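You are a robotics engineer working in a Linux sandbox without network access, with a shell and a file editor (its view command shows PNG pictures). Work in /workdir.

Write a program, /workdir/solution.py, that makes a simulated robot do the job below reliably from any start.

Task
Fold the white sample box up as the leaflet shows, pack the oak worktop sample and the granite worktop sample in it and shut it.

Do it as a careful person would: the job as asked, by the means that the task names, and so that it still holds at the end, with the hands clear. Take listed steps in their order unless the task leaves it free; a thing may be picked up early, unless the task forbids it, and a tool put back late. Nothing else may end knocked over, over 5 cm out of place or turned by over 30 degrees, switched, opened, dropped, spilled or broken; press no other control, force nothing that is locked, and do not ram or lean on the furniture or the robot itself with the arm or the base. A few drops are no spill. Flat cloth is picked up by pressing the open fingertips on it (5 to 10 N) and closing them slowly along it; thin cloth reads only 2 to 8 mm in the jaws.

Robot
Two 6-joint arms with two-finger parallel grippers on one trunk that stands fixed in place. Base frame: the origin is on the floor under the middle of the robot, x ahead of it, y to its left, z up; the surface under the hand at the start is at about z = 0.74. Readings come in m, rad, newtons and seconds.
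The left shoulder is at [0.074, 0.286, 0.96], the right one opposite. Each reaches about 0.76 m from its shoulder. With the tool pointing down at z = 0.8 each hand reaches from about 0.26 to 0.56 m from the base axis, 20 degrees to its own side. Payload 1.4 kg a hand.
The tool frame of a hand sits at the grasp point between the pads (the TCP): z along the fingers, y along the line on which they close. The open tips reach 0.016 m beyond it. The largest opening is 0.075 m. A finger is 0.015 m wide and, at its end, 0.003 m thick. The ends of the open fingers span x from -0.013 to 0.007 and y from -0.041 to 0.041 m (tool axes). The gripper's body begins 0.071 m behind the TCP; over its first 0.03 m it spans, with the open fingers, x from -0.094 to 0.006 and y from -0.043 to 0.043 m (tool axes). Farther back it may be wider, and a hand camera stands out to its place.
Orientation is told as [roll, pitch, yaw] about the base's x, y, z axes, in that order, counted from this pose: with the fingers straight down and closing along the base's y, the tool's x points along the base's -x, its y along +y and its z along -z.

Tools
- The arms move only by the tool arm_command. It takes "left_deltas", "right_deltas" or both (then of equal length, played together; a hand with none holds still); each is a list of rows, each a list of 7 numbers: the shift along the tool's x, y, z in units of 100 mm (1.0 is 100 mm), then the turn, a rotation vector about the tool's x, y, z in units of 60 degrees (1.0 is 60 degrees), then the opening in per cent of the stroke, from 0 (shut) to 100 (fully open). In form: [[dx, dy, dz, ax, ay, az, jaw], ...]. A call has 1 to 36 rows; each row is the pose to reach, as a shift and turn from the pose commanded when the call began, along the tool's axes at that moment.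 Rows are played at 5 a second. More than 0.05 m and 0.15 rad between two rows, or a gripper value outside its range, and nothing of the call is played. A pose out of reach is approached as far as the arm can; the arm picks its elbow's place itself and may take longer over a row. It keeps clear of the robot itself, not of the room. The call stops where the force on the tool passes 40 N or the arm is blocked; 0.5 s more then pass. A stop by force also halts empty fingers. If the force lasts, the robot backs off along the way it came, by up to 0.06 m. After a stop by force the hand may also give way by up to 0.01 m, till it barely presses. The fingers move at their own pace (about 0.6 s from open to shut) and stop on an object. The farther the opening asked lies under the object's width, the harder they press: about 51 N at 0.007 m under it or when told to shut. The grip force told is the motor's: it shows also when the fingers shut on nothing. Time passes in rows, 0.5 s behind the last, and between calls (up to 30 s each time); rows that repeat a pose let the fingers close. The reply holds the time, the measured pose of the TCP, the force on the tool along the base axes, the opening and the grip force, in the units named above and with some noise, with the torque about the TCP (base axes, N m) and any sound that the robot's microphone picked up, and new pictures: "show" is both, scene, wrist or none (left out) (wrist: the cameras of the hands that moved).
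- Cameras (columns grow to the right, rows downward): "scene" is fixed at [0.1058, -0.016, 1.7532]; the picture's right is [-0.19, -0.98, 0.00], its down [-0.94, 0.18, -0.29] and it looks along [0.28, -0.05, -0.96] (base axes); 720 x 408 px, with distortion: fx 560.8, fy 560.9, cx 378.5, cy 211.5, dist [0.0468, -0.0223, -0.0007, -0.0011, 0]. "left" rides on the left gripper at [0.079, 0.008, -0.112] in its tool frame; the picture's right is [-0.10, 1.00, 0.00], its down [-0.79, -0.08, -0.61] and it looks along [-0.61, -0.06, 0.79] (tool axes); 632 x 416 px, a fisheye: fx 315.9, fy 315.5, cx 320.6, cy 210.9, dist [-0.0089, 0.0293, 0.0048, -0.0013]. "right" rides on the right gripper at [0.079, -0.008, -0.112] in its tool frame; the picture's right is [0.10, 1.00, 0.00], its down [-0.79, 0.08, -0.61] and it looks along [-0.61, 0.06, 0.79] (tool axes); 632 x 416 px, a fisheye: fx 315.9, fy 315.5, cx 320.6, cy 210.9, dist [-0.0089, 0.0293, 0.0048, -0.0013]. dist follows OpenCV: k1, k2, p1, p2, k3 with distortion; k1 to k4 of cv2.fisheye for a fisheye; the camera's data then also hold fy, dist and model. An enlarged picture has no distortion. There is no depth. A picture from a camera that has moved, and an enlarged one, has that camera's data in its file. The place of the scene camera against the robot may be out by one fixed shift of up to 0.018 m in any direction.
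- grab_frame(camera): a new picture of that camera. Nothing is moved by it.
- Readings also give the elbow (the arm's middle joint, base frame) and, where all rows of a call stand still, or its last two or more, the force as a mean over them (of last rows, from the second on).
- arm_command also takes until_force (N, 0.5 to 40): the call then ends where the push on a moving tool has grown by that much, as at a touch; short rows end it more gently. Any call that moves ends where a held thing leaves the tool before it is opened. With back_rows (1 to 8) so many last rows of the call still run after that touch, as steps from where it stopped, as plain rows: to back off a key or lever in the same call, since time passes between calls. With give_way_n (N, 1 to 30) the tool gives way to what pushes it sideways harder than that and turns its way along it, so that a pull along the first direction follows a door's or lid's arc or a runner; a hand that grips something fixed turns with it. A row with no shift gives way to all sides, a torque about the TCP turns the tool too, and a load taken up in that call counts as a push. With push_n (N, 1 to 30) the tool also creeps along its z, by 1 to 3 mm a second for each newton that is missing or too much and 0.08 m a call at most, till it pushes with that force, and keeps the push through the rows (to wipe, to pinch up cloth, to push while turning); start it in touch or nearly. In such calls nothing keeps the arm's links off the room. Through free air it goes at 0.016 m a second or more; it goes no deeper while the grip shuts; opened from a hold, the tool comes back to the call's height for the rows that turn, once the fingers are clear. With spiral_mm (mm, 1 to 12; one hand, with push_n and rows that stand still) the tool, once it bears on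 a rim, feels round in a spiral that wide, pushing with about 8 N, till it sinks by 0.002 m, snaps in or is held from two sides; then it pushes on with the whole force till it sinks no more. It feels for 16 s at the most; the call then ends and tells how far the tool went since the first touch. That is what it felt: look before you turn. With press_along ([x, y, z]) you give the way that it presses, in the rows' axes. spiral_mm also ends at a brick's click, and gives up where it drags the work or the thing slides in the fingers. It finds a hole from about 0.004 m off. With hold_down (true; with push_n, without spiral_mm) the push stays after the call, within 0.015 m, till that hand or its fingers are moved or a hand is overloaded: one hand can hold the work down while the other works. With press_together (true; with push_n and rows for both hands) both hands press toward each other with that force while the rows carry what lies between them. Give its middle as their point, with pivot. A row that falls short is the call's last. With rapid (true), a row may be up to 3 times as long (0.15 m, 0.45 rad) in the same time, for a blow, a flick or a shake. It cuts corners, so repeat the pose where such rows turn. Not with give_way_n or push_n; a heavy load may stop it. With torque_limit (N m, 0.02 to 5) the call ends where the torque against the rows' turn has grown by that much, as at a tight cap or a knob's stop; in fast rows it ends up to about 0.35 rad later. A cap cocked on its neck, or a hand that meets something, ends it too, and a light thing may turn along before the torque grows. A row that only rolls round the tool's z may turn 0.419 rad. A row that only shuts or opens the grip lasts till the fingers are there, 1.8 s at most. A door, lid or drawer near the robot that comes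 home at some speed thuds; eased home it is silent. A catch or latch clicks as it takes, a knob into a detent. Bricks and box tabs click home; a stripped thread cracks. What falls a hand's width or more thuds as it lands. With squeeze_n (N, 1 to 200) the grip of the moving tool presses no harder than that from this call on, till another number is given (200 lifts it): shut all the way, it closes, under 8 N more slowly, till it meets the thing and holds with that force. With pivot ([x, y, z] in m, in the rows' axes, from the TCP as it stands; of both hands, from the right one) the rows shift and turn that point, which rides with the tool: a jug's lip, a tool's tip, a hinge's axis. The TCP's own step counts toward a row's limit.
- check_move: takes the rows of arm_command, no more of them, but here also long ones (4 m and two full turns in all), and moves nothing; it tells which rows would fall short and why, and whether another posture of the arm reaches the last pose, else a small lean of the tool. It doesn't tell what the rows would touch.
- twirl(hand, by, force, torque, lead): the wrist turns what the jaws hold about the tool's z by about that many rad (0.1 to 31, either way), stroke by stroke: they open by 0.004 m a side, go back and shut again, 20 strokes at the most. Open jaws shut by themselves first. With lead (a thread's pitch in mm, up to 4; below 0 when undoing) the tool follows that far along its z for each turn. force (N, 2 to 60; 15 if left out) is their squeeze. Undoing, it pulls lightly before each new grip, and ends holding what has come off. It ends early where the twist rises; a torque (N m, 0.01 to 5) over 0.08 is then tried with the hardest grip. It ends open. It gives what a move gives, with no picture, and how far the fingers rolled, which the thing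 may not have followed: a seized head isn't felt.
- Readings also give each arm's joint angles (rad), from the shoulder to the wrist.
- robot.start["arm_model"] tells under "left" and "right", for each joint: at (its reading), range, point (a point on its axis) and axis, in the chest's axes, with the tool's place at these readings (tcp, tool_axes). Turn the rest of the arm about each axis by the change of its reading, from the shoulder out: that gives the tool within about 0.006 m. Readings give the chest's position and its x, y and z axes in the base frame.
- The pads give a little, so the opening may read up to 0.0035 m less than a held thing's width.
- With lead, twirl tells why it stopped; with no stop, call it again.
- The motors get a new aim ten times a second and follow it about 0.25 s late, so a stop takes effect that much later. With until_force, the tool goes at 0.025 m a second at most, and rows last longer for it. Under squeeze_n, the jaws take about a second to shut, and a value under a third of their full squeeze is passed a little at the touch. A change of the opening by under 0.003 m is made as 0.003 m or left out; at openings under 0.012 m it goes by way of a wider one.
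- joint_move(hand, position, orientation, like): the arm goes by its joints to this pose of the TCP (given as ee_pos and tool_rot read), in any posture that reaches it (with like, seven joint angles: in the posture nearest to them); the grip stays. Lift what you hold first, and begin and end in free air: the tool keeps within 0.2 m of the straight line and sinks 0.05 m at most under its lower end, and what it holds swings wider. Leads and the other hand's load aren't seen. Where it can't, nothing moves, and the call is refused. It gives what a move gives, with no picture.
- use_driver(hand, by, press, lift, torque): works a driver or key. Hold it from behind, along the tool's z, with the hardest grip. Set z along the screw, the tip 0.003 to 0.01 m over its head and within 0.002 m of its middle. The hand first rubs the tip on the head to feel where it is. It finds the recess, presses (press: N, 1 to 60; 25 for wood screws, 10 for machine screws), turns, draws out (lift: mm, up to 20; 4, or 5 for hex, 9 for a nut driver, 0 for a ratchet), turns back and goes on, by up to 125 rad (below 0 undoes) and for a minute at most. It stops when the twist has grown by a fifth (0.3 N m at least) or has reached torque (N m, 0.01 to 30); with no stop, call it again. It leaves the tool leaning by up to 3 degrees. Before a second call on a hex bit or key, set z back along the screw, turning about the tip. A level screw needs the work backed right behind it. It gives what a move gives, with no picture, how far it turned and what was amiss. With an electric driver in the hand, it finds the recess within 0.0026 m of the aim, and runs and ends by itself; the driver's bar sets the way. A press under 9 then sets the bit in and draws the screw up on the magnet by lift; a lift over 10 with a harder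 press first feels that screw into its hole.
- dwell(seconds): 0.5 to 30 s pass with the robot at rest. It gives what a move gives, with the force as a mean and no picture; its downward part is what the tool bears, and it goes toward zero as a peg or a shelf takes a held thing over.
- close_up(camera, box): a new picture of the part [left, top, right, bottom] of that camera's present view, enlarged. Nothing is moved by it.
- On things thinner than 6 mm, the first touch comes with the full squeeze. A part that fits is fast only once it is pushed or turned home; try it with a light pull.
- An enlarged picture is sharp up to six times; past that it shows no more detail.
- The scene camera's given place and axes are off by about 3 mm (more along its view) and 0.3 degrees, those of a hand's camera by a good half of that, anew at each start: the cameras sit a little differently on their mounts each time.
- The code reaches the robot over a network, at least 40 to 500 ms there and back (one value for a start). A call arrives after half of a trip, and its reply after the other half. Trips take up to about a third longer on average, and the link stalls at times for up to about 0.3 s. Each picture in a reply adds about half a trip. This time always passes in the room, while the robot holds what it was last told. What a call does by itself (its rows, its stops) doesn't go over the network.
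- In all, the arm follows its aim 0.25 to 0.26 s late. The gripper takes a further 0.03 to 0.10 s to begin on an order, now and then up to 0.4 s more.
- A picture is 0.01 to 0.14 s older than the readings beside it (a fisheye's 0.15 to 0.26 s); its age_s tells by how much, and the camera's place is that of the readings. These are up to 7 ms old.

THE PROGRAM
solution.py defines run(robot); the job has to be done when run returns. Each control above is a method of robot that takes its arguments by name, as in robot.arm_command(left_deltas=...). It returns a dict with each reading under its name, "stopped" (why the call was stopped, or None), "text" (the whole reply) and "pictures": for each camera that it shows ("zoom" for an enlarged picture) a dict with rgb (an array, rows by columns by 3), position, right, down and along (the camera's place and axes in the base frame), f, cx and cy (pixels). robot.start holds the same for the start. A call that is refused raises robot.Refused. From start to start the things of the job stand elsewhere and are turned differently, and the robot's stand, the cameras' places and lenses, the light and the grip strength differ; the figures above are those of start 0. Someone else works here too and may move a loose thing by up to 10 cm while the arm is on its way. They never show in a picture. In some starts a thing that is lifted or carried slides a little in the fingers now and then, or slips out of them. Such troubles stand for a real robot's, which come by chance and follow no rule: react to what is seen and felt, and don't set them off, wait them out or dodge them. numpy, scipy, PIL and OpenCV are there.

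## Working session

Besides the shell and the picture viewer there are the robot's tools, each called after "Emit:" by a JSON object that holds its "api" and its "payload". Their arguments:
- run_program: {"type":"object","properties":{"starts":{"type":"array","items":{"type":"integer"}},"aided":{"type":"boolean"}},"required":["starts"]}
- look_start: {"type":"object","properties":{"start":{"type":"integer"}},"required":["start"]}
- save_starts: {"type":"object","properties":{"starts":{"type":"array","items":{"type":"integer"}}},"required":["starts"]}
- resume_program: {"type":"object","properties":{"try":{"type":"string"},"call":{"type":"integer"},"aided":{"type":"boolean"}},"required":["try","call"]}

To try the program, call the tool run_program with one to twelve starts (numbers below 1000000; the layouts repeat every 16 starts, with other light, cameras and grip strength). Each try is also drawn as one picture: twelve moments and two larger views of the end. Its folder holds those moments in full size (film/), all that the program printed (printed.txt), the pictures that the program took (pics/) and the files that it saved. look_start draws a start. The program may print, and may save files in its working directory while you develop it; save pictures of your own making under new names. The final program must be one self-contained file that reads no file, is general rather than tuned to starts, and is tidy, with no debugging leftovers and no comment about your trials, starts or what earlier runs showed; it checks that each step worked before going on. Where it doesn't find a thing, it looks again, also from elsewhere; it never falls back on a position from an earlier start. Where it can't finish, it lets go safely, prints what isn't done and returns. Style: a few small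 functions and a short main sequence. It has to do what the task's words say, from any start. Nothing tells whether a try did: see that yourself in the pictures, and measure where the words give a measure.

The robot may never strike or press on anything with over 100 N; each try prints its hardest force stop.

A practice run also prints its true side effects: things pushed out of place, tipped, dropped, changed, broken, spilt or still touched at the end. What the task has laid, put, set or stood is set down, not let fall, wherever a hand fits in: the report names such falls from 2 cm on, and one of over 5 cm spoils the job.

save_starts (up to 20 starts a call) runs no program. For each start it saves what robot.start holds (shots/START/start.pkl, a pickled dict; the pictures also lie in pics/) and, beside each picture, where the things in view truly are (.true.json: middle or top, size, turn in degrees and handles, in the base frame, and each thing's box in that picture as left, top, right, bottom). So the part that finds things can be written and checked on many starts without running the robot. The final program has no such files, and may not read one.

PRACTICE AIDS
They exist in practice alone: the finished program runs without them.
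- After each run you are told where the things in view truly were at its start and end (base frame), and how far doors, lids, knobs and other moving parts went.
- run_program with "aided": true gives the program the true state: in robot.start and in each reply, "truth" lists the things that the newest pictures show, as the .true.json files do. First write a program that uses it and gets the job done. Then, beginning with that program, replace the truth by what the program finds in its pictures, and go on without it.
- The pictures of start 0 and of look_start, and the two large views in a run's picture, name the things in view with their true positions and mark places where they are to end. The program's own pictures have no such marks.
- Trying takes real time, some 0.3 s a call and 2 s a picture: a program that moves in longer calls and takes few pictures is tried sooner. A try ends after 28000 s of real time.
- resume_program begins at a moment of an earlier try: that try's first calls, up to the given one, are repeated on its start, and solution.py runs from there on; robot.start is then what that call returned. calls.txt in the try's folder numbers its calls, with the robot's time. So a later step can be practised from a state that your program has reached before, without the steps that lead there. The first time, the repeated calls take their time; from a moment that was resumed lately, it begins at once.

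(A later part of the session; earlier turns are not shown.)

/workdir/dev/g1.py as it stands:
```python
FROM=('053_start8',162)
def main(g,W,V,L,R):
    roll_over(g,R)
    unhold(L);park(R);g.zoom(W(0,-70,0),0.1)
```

```bash
cd /workdir/dev; ls -la; wc -l lib.py lib2.py lib3.py g1.py; cat lib.py
```

```text
total 172
drwxr-xr-x 3 agent agent  4096 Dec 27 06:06 .
drwxr-xr-x 8 agent agent  4096 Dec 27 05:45 ..
-rw-r--r-- 1 agent agent   655 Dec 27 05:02 an1.py
-rw-r--r-- 1 agent agent  1253 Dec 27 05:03 an2.py
-rw-r--r-- 1 agent agent  1024 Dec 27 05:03 an3.py
-rw-r--r-- 1 agent agent  1306 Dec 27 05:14 an4.py
-rw-r--r-- 1 agent agent   983 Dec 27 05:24 an5.py
-rw-r--r-- 1 agent agent  8029 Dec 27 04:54 base.py
drwxr-xr-x 2 agent agent  4096 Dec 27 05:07 cal
-rw-r--r-- 1 agent agent   481 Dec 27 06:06 crop.py
-rw-r--r-- 1 agent agent   982 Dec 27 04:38 e1.py
-rw-r--r-- 1 agent agent  1111 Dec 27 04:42 e2.py
-rw-r--r-- 1 agent agent  1039 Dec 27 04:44 e3.py
-rw-r--r-- 1 agent agent  1399 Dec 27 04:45 e4.py
-rw-r--r-- 1 agent agent   902 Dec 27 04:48 e5.py
-rw-r--r-- 1 agent agent  1389 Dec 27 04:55 e6.py
-rw-r--r-- 1 agent agent   805 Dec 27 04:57 e7.py
-rw-r--r-- 1 agent agent  1143 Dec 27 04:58 e8.py
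-rw-r--r-- 1 agent agent   725 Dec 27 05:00 e9.py
-rw-r--r-- 1 agent agent   234 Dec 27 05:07 f1.py
-rw-r--r-- 1 agent agent  1120 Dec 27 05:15 f2.py
-rw-r--r-- 1 agent agent   475 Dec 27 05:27 f3.py
-rw-r--r-- 1 agent agent   480 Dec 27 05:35 f4.py
-rw-r--r-- 1 agent agent  1055 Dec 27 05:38 f5.py
-rw-r--r-- 1 agent agent  2941 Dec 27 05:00 fitcam.py
-rw-r--r-- 1 agent agent   109 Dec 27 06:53 g1.py
-rw-r--r-- 1 agent agent  1741 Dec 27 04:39 geo.py
-rw-r--r-- 1 agent agent   790 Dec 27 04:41 kin.py
-rw-r--r-- 1 agent agent 17864 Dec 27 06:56 lib.py
-rw-r--r-- 1 agent agent  9689 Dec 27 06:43 lib2.py
-rw-r--r-- 1 agent agent  7222 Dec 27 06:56 lib3.py
-rw-r--r-- 1 agent agent   113 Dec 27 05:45 mk.sh
-rw-r--r-- 1 agent agent   585 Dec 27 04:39 mont.py
-rw-r--r-- 1 agent agent   385 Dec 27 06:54 t.py
-rw-r--r-- 1 agent agent  1028 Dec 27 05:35 top.py
  298 lib.py
  146 lib2.py
  108 lib3.py
    4 g1.py
  556 total
import cv2, numpy as np, pickle, os, json, re
from scipy.spatial.transform import Rotation as Rot
from scipy.ndimage import map_coordinates, gaussian_filter1d
from scipy.optimize import least_squares
np.set_printoptions(precision=1, suppress=True, linewidth=200)
DOWN = np.diag([-1.0, 1.0, -1.0]); TIP = 0.016; TABLE=0.74; D=np.radians
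def rv(v): return Rot.from_rotvec(v).as_matrix()
def logR(R): return Rot.from_matrix(R).as_rotvec()
def rpy2R(r): return Rot.from_euler('xyz', r).as_matrix() @ DOWN
def R2rpy(R): return Rot.from_matrix(R @ DOWN).as_euler('xyz')
def Rz(a): return rv([0,0,a])
def unit(v): v=np.array(v,float); return v/np.linalg.norm(v)
def frame(z, x):
    z=unit(z); x=unit(np.array(x,float)-z*(z@np.array(x,float))); return np.c_[x,np.cross(z,x),z]
SGN={'left':1,'right':-1}
R00=np.array([[0,0,1.],[0,1,0],[-1,0,0]])
LIM=np.array([[-2.5,2.5],[-1.536,2.059],[-1.536,1.483],[-1.536,1.536],[-1.536,1.536],[-2.059,2.059]])
KP=np.array([80,80,80,10,10,10.]); DB=np.array([4,11,11,6,6,7])*1e-3
def theta(h,q):
    s=SGN[h]; return np.array([-s*q[0],q[1],q[3]-np.pi/2,q[4],s*(q[5]-np.pi/2),-s*q[6]])
def qof(h,t):
    s=SGN[h]; return [float(v) for v in (-s*t[0],t[1],0,t[2]+np.pi/2,t[3],s*t[4]+np.pi/2,-s*t[5])]
def fk(h,t,pts=False):
    R=Rz(t[0]);p=np.array([0.06,0.3*SGN[h],0.96]);P=[p]
    for d,a in (([0.02,0,0],[0,t[1],0]),([0,0,0.264],[0,t[2],0]),([0.245,0,0.06],[0,t[3],0]),([0.074,0,0],[0,0,t[4]]),([0.035,0,0],[t[5],0,0])):
        p=p+R@d;R=R@rv(a);P.append(p)
    p=p+R@[0.1313,0,-0.044]
    return (p,R@R00,np.array(P)) if pts else (p,R@R00)
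def ik(h,p,R):
    w=p-0.044*R[:,0]-0.1663*R[:,2]-[0.06,0.3*SGN[h],0.96]
    t1=np.arctan2(w[1],w[0])
    a,t5,t6=Rot.from_matrix(Rz(-t1)@R@R00.T).as_euler('YZX')
    if a<-1.5: a+=2*np.pi
    r,z=np.hypot(w[0],w[1])-0.02-0.074*np.cos(a),w[2]+0.074*np.sin(a)
    L1,L2=0.264,np.hypot(0.245,0.06);c=(r*r+z*z-L1*L1-L2*L2)/(2*L1*L2)
    if abs(c)>1: return None
    e=np.arccos(c);t2=np.arctan2(r,z)-np.arctan2(L2*np.sin(e),L1+L2*c);t3=e-np.arctan2(0.245,0.06)
    return np.array([t1,t2,t3,a-t2-t3,t5,t6])
def margin(h,p,R):
    t=ik(h,p,R)
    return -1 if t is None else float(np.min(np.minimum(t-LIM[:,0],LIM[:,1]-t)))
def jac(h,t,pt=None):
    p,R,P=fk(h,t,True); pt=p if pt is None else pt
    Q=Rz(t[0]);y=Q[:,1];Q=Q@rv([0,t[1]+t[2]+t[3],0])
    ax=np.array([[0,0,1.],y,y,y,Q[:,2],R[:,2]])
    return np.vstack([np.cross(ax,pt-P).T,ax.T])
def project(c,P):
    d=np.asarray(P,float)-np.asarray(c['position'])
    x,y,z=d@np.asarray(c['right']),d@np.asarray(c['down']),d@np.asarray(c['along'])
    k=c.get('dist')
    if c.get('model')=='fisheye':
        r=np.hypot(x,y)+1e-12;t=np.arctan2(r,z);t2=t*t
        s=t*(1+t2*(k[0]+t2*(k[1]+t2*(k[2]+t2*k[3]))))/r
        a,b=x*s,y*s
    else:
        a,b=x/z,y/z
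        if k is not None:
            r2=a*a+b*b;s=1+r2*(k[0]+r2*(k[1]+r2*k[4]))
            a,b=a*s+2*k[2]*a*b+k[3]*(r2+2*a*a),b*s+k[2]*(r2+2*b*b)+2*k[3]*a*b
    return np.stack([a*c['f']+c['cx'],b*c.get('fy',c['f'])+c['cy']],-1)
HALF=np.array([(0,-181),(31,-181),(34,-184),(63,-184),(66,-181),(81.5,-181),(83.5,-127.5),(88.5,-127.5),(88.5,-80),(90,-80),(90,-134),(124,-134),(134.5,-114),(134.5,-74.5),(136.5,-74.5),(136.5,74.5),(134.5,74.5),(134.5,112),(124,131),(90,131),(90,80),(87.5,80),(87.5,127.5),(83,127.5),(83,133.5),(90,134.5),(100,141),(110,154),(124,178),(124,249),(83,264),(83,271.5),(78,271.5),(66,312),(0,312)])/1000
OUT=np.vstack([HALF,(HALF*[-1,1])[::-1]])
def outline_samples(step=0.004):
    P=[];N=[]
    for a,b in zip(OUT,np.roll(OUT,-1,0)):
        L=np.linalg.norm(b-a)
        if L<0.012 or (abs(abs(a[0])-0.089)<0.0018 and abs(a[0]-b[0])<1e-6): continue
        t=(b-a)/L
        for s in np.arange(0.003,L-0.002,step): P.append(a+t*s);N.append([t[1],-t[0]])
    return np.array(P),np.array(N)
SP,SN=outline_samples()
def moved(c,x,piv):
    Q=rv(x[3:6]);d=dict(c)
    d['position']=Q@(np.array(c['position'])-piv)+piv+x[:3]
    for k in('right','down','along'): d[k]=Q@np.array(c[k])
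    return d
def fitview(c,C,yaw,piv,x=None,ranges=(30,20,12,7,4,3,3)):
    img=cv2.GaussianBlur(c['rgb'][...,2].astype('f4'),(0,0),0.8)
    P=np.c_[SP,np.full(len(SP),0.0028)]@Rz(yaw).T+[C[0],C[1],TABLE];N=np.c_[SN,np.zeros(len(SP))]@Rz(yaw).T
    T=np.cross([0,0,1],N)
    x=np.zeros(6) if x is None else x.copy()
    H,W_=img.shape
    for rng in ranges:
        cm=moved(c,x,piv);uv=project(cm,P);t=project(cm,P+T*1e-3)-uv;t/=np.linalg.norm(t,axis=1)[:,None]
        n=np.c_[t[:,1],-t[:,0]];n*=np.sign(((project(cm,P+N*1e-3)-uv)*n).sum(1))[:,None]
        s=np.arange(-rng-4,rng+4.01,0.5);Q=uv[:,None]+n[:,None]*s[None,:,None]
        pr=map_coordinates(img,[Q[...,1],Q[...,0]],order=1,mode='nearest')
        gr=-gaussian_filter1d(pr,1.5,axis=1,order=1)*2
        inner=np.roll(pr,7,1);outer=np.roll(pr,-7,1)
        ok0=(uv[:,0]>3)&(uv[:,0]<W_-4)&(uv[:,1]>3)&(uv[:,1]<H-4)
        white=np.percentile(pr[ok0],80) if ok0.sum()>10 else 200
        gr[(inner<0.7*white)|(outer<0.22*white)]=0;gr[:,:8]=0;gr[:,-8:]=0
        k=gr.argmax(1).clip(1,len(s)-2);i=np.arange(len(k));g0=gr[i,k]
        d=s[k]+0.5*np.clip(0.5*(gr[i,k-1]-gr[i,k+1])/(gr[i,k-1]-2*g0+gr[i,k+1]-1e-9),-0.5,0.5)
        ok=ok0&(g0>0.04*white)
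        tgt=(uv*n).sum(1)+d
        f=lambda x:((project(moved(c,x,piv),P[ok])*n[ok]).sum(1)-tgt[ok])
        for it in range(5):
            r=f(x);J=np.stack([(f(x+e*1e-5)-r)/1e-5 for e in np.eye(6)],1)
            sc=max(0.5,rng/5);w=1/(1+(r/sc)**2)**(1 if rng>6 else 2)
            Pr=np.diag(1/np.array([0.02]*3+[0.1]*3)**2)*sc**2
            A=J.T@(J*w[:,None])+Pr;x=x-np.linalg.solve(A,J.T@(w*r)+Pr@x)
    return x,int((np.abs(r)<1).sum()),np.linalg.inv(A)
class Arm:
    def __init__(s,g,h):
        s.g,s.h=g,h; s.off=np.zeros(6); s.shift=np.zeros(3); s.cam=np.zeros(6)
        s.cmd=s.read()+(100.,); s.F=np.zeros(3); s.aim=None; s.sg=np.zeros(6)
    def read(s): return np.array(s.g.last[s.h+'_ee_pos']),rpy2R(s.g.last[s.h+'_tool_rot'])
    def joints(s):
        t=ik(s.h,*s.read())
        return theta(s.h,s.g.last[s.h+'_joint angles']) if t is None else t
    def pose(s):
        p,R=fk(s.h,s.joints()+s.off); return p+s.shift,R
    def solve(s,p,R):
        t=ik(s.h,p-s.shift,R)
        if t is None or (t-s.off<LIM[:,0]).any() or (t-s.off>LIM[:,1]).any(): raise ValueError(f'unreachable {s.h} {1e3*p} {None if t is None else np.degrees(t)}')
        return t-s.off
    def camera(s,c):
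        p0,R0=s.read();p,R=s.pose();Q=R@rv(s.cam[3:])@R0.T;d=dict(c)
        d['position']=p+R@(R0.T@(c['position']-p0)+s.cam[:3])
        for k in('right','down','along'): d[k]=Q@c[k]
        return d
    def rows(s,wps,f=(0,0,TIP),step=0.02,astep=0.1):
        f0=np.array(f,float);h=s.h
        tp=s.joints();pt,R0=s.aim or s.pose();p0=pt+R0@f0;j0=s.cmd[2];F0=s.F;rows=[];sg=s.sg
        for w in wps:
            p,R,j,F,n,f=(list(w)+[None]*6)[:6]
            p=p0 if p is None else np.array(p,float);R=R0 if R is None else R;j=j0 if j is None else j;f=f0 if f is None else np.array(f,float)
            F=np.zeros(3) if F is None else np.array(F,float);a=logR(R@R0.T)
            n=int(max(n or 1,np.ceil(np.linalg.norm(p-p0)/step-1e-6),np.ceil(np.linalg.norm(a)/astep-1e-6),np.ceil(np.linalg.norm(F-F0)/5)))
            for i in range(1,n+1):
                u=i/n;pi=p0+(p-p0)*u;Ri=rv(a*u)@R0;Fi=F0+(F-F0)*u;fi=f0+(f-f0)*u
                t=s.solve(pi-Ri@fi,Ri)
                d=t-tp;sg=np.where(np.abs(d)>3e-4,np.clip(d/0.002,-1,1),sg);tp=t
                q=fk(h,t)[0];dt=jac(h,t,q+Ri@fi)[:3].T@Fi/KP;dt*=min(1,0.185/(1e-9+np.linalg.norm(fk(h,t+dt)[0]-q)))
                rows.append(fk(h,t+DB*sg+dt)+(j0+(j-j0)*u,))
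            p0,R0,j0,F0,f0=p,R,j,F,f
        s.aim=(p0-R0@f0,R0);s.F=F0;s.sg=sg
        out=[];prev=s.cmd
        for r in rows:
            a=logR(r[1]@prev[1].T)
            n=int(max(1,np.ceil(np.linalg.norm(r[0]-prev[0])/0.048),np.ceil(np.linalg.norm(a)/0.145)))
            out+=[(prev[0]+(r[0]-prev[0])*i/n,rv(a*i/n)@prev[1],r[2]) for i in range(1,n+1)];prev=r
        return out
    def move(s,wps,f=(0,0,TIP),step=0.02,**kw): return s.g.play({s:s.rows(wps,f,step)},**kw)
    def jump(s,p,R,f=(0,0,TIP)):
        p=np.array(p,float)-R@np.array(f,float);t=s.solve(p,R);pc,Rc=fk(s.h,t)
        r=s.g.r.joint_move(hand=s.h,position=[float(x) for x in pc],orientation=[float(x) for x in R2rpy(Rc)],like=qof(s.h,t))
        s.cmd=(pc,Rc,s.cmd[2]);s.aim=(p,R);s.F=np.zeros(3);s.sg=np.zeros(6)
        return s.g.rec(r)
    def look(s): return s.camera(s.g.rec(s.g.r.grab_frame(camera=s.h))['pictures'][s.h])
    def rp(s,tag='',f=(0,0,TIP)):
        p,R=s.pose();g=s.g;q=g.B.T@(p+R@np.array(f)-g.C)*1e3
        e=np.degrees(logR(R@s.aim[1].T)) if s.aim else np.zeros(3)
        print(f"[{g.n}] {tag} {s.h[0].upper()} tip {q} F {g.B.T@g.last[s.h+'_force']} rot {g.B.T@e} o {g.last[s.h+'_opening']*1e3:.1f}")
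class Rig:
    def __init__(s,robot):
        s.r=robot;s.last=robot.start;s.n=0;s.log=[];s.sc=robot.start['pictures'].get('scene')
        s.L,s.R=Arm(s,'left'),Arm(s,'right');s.C=np.zeros(3);s.B=np.eye(3);s.mem={}
    def state(s): return pickle.dumps(([{k:v for k,v in vars(a).items() if k!='g'} for a in (s.L,s.R)],s.C,s.B,{k:v for k,v in s.last.items() if k not in('pictures','arm_model')},s.mem))
    def rec(s,r):
        s.n+=1
        if 'left_ee_pos' in r: s.last=r
        s.log.append(s.state());return r
    def mark(s): s.log[-1]=s.state()
    def play(s,paths,show='none',**kw):
        arms=(s.L,s.R);n=max(len(v) for v in paths.values());moving=list(paths);again=4
        todo=[[paths[a][min(i,len(paths[a])-1)] if a in paths else a.cmd for a in arms] for i in range(n)]
        while todo:
            rows=[];prev=[a.cmd for a in arms]
            for row in todo:
                W=[logR(q[1]@p[1].T) for p,q in zip(prev,row)]
                n=int(np.ceil(max(1,*[np.linalg.norm(q[0]-p[0])/0.048 for p,q in zip(prev,row)],*[np.linalg.norm(w)/0.145 for w in W])))
                rows+=[[(p[0]+(q[0]-p[0])*i/n,rv(w*i/n)@p[1],q[2]) for p,q,w in zip(prev,row,W)] for i in range(1,n+1)];prev=row
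            now,todo=rows[:36],rows[36:];arg={}
            for k,a in enumerate(arms):
                p0,R0,_=a.cmd
                if a in moving: arg[a.h+'_deltas']=[[*map(float,R0.T@(p-p0)*10),*map(float,logR(R0.T@R)/(np.pi/3)),float(j)] for p,R,j in (r[k] for r in now)]
            r=s.r.arm_command(show='none' if todo else show,**arg,**kw);s.last=r;why=r['stopped']
            for k,a in enumerate(arms): a.cmd=a.read()+(now[-1][k][2],) if why else now[-1][k]
            if why: print('STOPPED',why[:70])
            if 'out of reach' in r['text']: print([l[:170] for l in r['text'].split('\n') if 'out of reach' in l])
            if why and 'left the tool' in why and again:
                again-=1;todo=rows[max(0,int(re.search(r'row (\d+)',why)[1])-2):];moving=arms;kw={}
            elif why or 'out of reach' in r['text']:
                todo=[]
                for a in arms if why else moving: a.cmd=a.read()+(a.cmd[2],);a.aim=None;a.F=np.zeros(3)
            s.rec(r)
        return r
    def W(s,x,y,z): return s.C+s.B@np.array([x,y,z])*1e-3
    def V(s,x,y,z): return s.B@np.array([x,y,z],float)
    def zoom(s,P,half=0.12):
        c=s.sc;u,v=project(c,P);w=half/((np.array(P)-c['position'])@c['along'])*c['f'];H,W=c['rgb'].shape[:2]
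        return s.rec(s.r.close_up(camera='scene',box=[int(max(0,u-w*1.75)),int(max(0,v-w)),int(min(W-1,u+w*1.75)),int(min(H-1,v+w))]))
    def save(s): pickle.dump((s.log,s.sc),open('log.pkl','wb'))
def resume(robot,run,n):
    log,sc=pickle.load(open(f'/workdir/runs/{run}/log.pkl','rb'))
    robot.start.setdefault('pictures',{})
    arms,C,B,last,mem=pickle.loads(log[n-1])
    st=robot.start;robot.start=dict(last,pictures={});g=Rig(robot);robot.start=st
    g.log=log[:n];g.n=n;g.sc=sc;g.C,g.B,g.mem=C,B,mem
    for a,d in zip((g.L,g.R),arms): vars(a).update(d)
    return g
def tr(r):
    T=r['truth'] if isinstance(r['truth'],list) else r['truth']['things']
    return {t['name'].replace('white sample box','box').replace('box ',''):t for t in T}
ABBR=lambda k:''.join(w[0] for w in k.split()) if ' ' in k else k
def show(g,tag='',cam='scene',upd=False):
    r=g.rec(g.r.grab_frame(camera=cam));T=tr(r);b=T.get('box');s=''
    if b:
        yaw=b['yaw'];y0=np.degrees(np.arctan2(g.B[1,0],g.B[0,0]));dy=(yaw-y0+90)%180-90
        s=f"box {1e3*g.B.T@(np.array(b['centre'])-g.C)} dyaw {dy:.0f} tilt {b['tilt']}"
        if upd: g.C=np.r_[b['centre'][:2],TABLE];g.B=Rz(D(y0+dy));g.mark()
    print(f'[{g.n}]',tag,s,' '.join(f"{ABBR(k)}={t['now']}" for k,t in T.items() if 'now' in t and abs(t['now'])>0.6))
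    return T
def true_box(g):
    T=tr(g.r.start);g.C=np.r_[T['box']['centre'][:2],TABLE]
    k=[t for n,t in T.items() if n=='lid' or n=='back wall' or n=='lid flap'][0];d=np.array(k['centre'])-g.C
    y=np.degrees(np.arctan2(d[1],d[0]))-90;y0=T['box']['yaw'];g.B=Rz(D(y0+180*np.round((y-y0)/180)))
def calibrate(g,a):
    yaw=np.arctan2(g.B[1,0],g.B[0,0]);views=[]
    base=np.array([0.06,0.3*SGN[a.h],0]);mid=g.W(0,60,0);az=np.arctan2(*(mid-base)[1::-1]);A=Rz(az);x=None
    for roll,out,side,dx,dz in ((0,.1,0,-.05,.16),(-1.3,.3,.3,-.04,.12),(-.7,.7,-.3,-.02,.09),(0,.3,.5,-.1,.08),(.7,.7,.3,-.02,.14),(1.3,.2,-.4,-.05,.1),(0,0,-.3,-.12,.09)):
        R=A@frame([out,side,-1],[-np.cos(roll),-np.sin(roll),0]);p=mid+A@[dx,0,dz]
        p[0]=max(p[0],0.28)
        for k in range(20):
            if margin(a.h,p,R)<0.12: p=p-A[:,0]*0.01
        try: a.jump(p,R,(0,0,0))
        except (g.r.Refused,ValueError): print('refused',roll);continue
        a.move([(None,None,None,None,1)])
        c=a.look();p,R=a.pose();t=a.joints()
        x,n,S=fitview(c,g.C,yaw,p)
        if n>80: views.append((t,moved(c,x,p)['position'],rv(x[3:])@R@rv(a.cam[3:]),p+x[:3],S,R.T@(c['position']-p)-a.cam[:3]));solve_cal(a,views)
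        print(a.h,n,x[:3]*1e3,np.degrees(x[3:]))
    r=solve_cal(a,views);print('off',np.degrees(a.off),'shift',a.shift*1e3,'cam',a.cam[:3]*1e3,np.degrees(a.cam[3:]),'res',r)
def solve_cal(a,views):
    def res(k,raw=False):
        out=[]
        for t,cpos,Qm,pp,S,cp in views:
            p,R=fk(a.h,t+k[:6]);pos=p+k[6:9]+R@(cp+k[9:12]);Q=R@rv(k[12:15])
            e=np.r_[pos-cpos,logR(Q@Qm.T)]
            e[:3]+=np.cross(e[3:],pp-cpos)
            out.append(e if raw else np.linalg.cholesky(np.linalg.inv(S+np.diag([1e-3]*3+[3e-3]*3)**2)).T@e)
        return np.array(out) if raw else np.r_[np.concatenate(out),k/np.array([0.035]*6+[0.002]*3+[0.002]*3+[0.003]*3)]
    k=least_squares(res,np.r_[a.off,a.shift,a.cam],x_scale=0.01).x
    a.off,a.shift,a.cam=k[:6],k[6:9],k[9:];a.aim=None
    e=res(k,True);return np.r_[e[:,:3].std(0)*1e3,np.degrees(e[:,3:].std(0))]

UP=np.array([0,0,1.])
def pinch(g,a,H,u,d,top,be,flip,L=50,sq=14,pr=25,th=0,end=None):
    ax=np.cross(u,UP)
    Rt=lambda ph: rv(ax*D(ph))@rv(u*D(be))@frame(-UP,flip*ax)
    sy=np.sign(Rt(0)[:,1]@u);fx=0 if be==0 else 0.006*np.sign(-Rt(0)[2,0])
    fi=lambda o:np.array([fx,-sy*(o/2+0.0015),TIP])
    P=H-u*d*1e-3+UP*0.003;Fz=-UP*pr;ph0=-2.3 if th==0 else 0
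    if np.linalg.norm(a.pose()[0]-P)>0.12: a.jump(P+UP*0.04,Rt(ph0),fi(0.075))
    a.move([(P+UP*0.01,Rt(ph0),100,None,3),(P+UP*0.01,),(P-UP*0.005,None,100,None,3),(None,),(P,None,100,Fz*0.6,3)],fi(0.075));a.rp('down',fi(0.075))
    o=min(0.075,(d+L*np.cos(D(th)))*1e-3)
    a.move([(P,None,0,Fz,1),(P,None,0,Fz,5,fi(o))],fi(0.075),squeeze_n=sq);a.rp('squeeze',fi(g.last[a.h+'_opening']))
    o=g.last[a.h+'_opening'];o2=o-0.005 if end is None else end*1e-3
    a.move([(P,Rt(top),0,Fz,5,fi(o2)),(P,None,0,Fz,2)],fi(o));o=g.last[a.h+'_opening'];a.rp(top,fi(o));show(g,cam=a.h)
    a.move([(P,None,100,Fz*0.4,4,fi(0.075)),(P+UP*0.015,None,100,None,2),(P+UP*0.03+u*0.0,Rt(0),100,None,2)],fi(o))
    return show(g,'free',cam=a.h,upd=True)
def touch(a,P,R,force,jaw,f=(0,0,TIP),high=0.05):
    if np.linalg.norm(a.pose()[0]-P)>0.1 or np.linalg.norm(logR(a.pose()[1]@R.T))>0.5: a.jump(P+UP*high,R,f)
    a.move([(P+UP*0.012,R,jaw,None,3),(None,),(P-UP*0.005,None,None,None,3),(None,),(P,None,None,-UP*force,3)],f)
def lift(a,dz=0.06,f=(0,0,TIP)):
    p,R=a.pose();a.aim=(p,R);p=p+R@np.array(f,float);a.move([(p,None,None,None,3),(p+UP*dz,)],f)
def sweep(a,H,u,n,L,h,face,th0,th1,R,f,k=0.32,rest=None,ds=18,pre=2.0,dbg=None,t=0.0015,back=True):
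    """turn a panel (hinge H, flat along u, turning towards n) with the finger point f"""
    U=lambda s:u*np.cos(D(s))+n*np.sin(D(s));N=lambda s:U(s+90);f=np.array(f,float)
    rest=th0 if rest is None else rest;A=lambda s:np.c_[N(s),U(s),np.cross(u,n)]
    def force(s,bias):
        r=L-h*np.clip((s-face+20)/25,0,1)
        return A(s)@(bias+[k*D(s-max(rest,0.6*(s-10)))/r,-pre*np.clip((80-s)/30,0,1),0])
    spot=lambda s:H+U(s)*L-U(max(s,face))*h-N(s)*t
    S=np.arange(th0-20,th1+25,0.5);PS=np.array([spot(s) for s in S]);now=th0;bias=np.zeros(3)
    for i in range(18):
        aim=min(now+ds,th1)
        a.move([(spot(s)+force(s,bias)*FLEX,R,None,force(s,bias)) for s in np.linspace(now,aim,4)[1:]],f)
        p,Q=a.pose();p=p+Q@f-force(aim,bias)*FLEX;now=S[np.argmin(np.linalg.norm(PS-p,axis=1))]
        J=jac(a.h,a.joints(),p)[:3];e=spot(aim)-p
        if dbg: print(f'   aim {aim:.0f} now {now:.0f} F {A(aim).T@force(aim,bias)} e {A(aim).T@e*1e3}',end=' ');dbg()
        if now>th1-3: break
        db=A(aim).T@(np.linalg.solve((J/KP)@J.T,e))*0.6;db*=min(1,2.5/np.linalg.norm(db))
        if now<face-20: db[1]=0
        bias=np.clip(bias*[1,0.7,0.7]+db,-6,6)
    if back:
        back=0.6*(now-10)-12
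        a.move([(spot(s),R,None,force(max(s,back+12),0)*0.5) for s in np.linspace(now,back,6)[1:]],f)
    return now
FLEX=0.0004
def run(robot):
    import traceback
    g=resume(robot,*FROM) if FROM else Rig(robot)
    try: main(g,g.W,g.V,g.L,g.R)
    except Exception: print(traceback.format_exc(limit=-2)[-500:])
    g.save()
```

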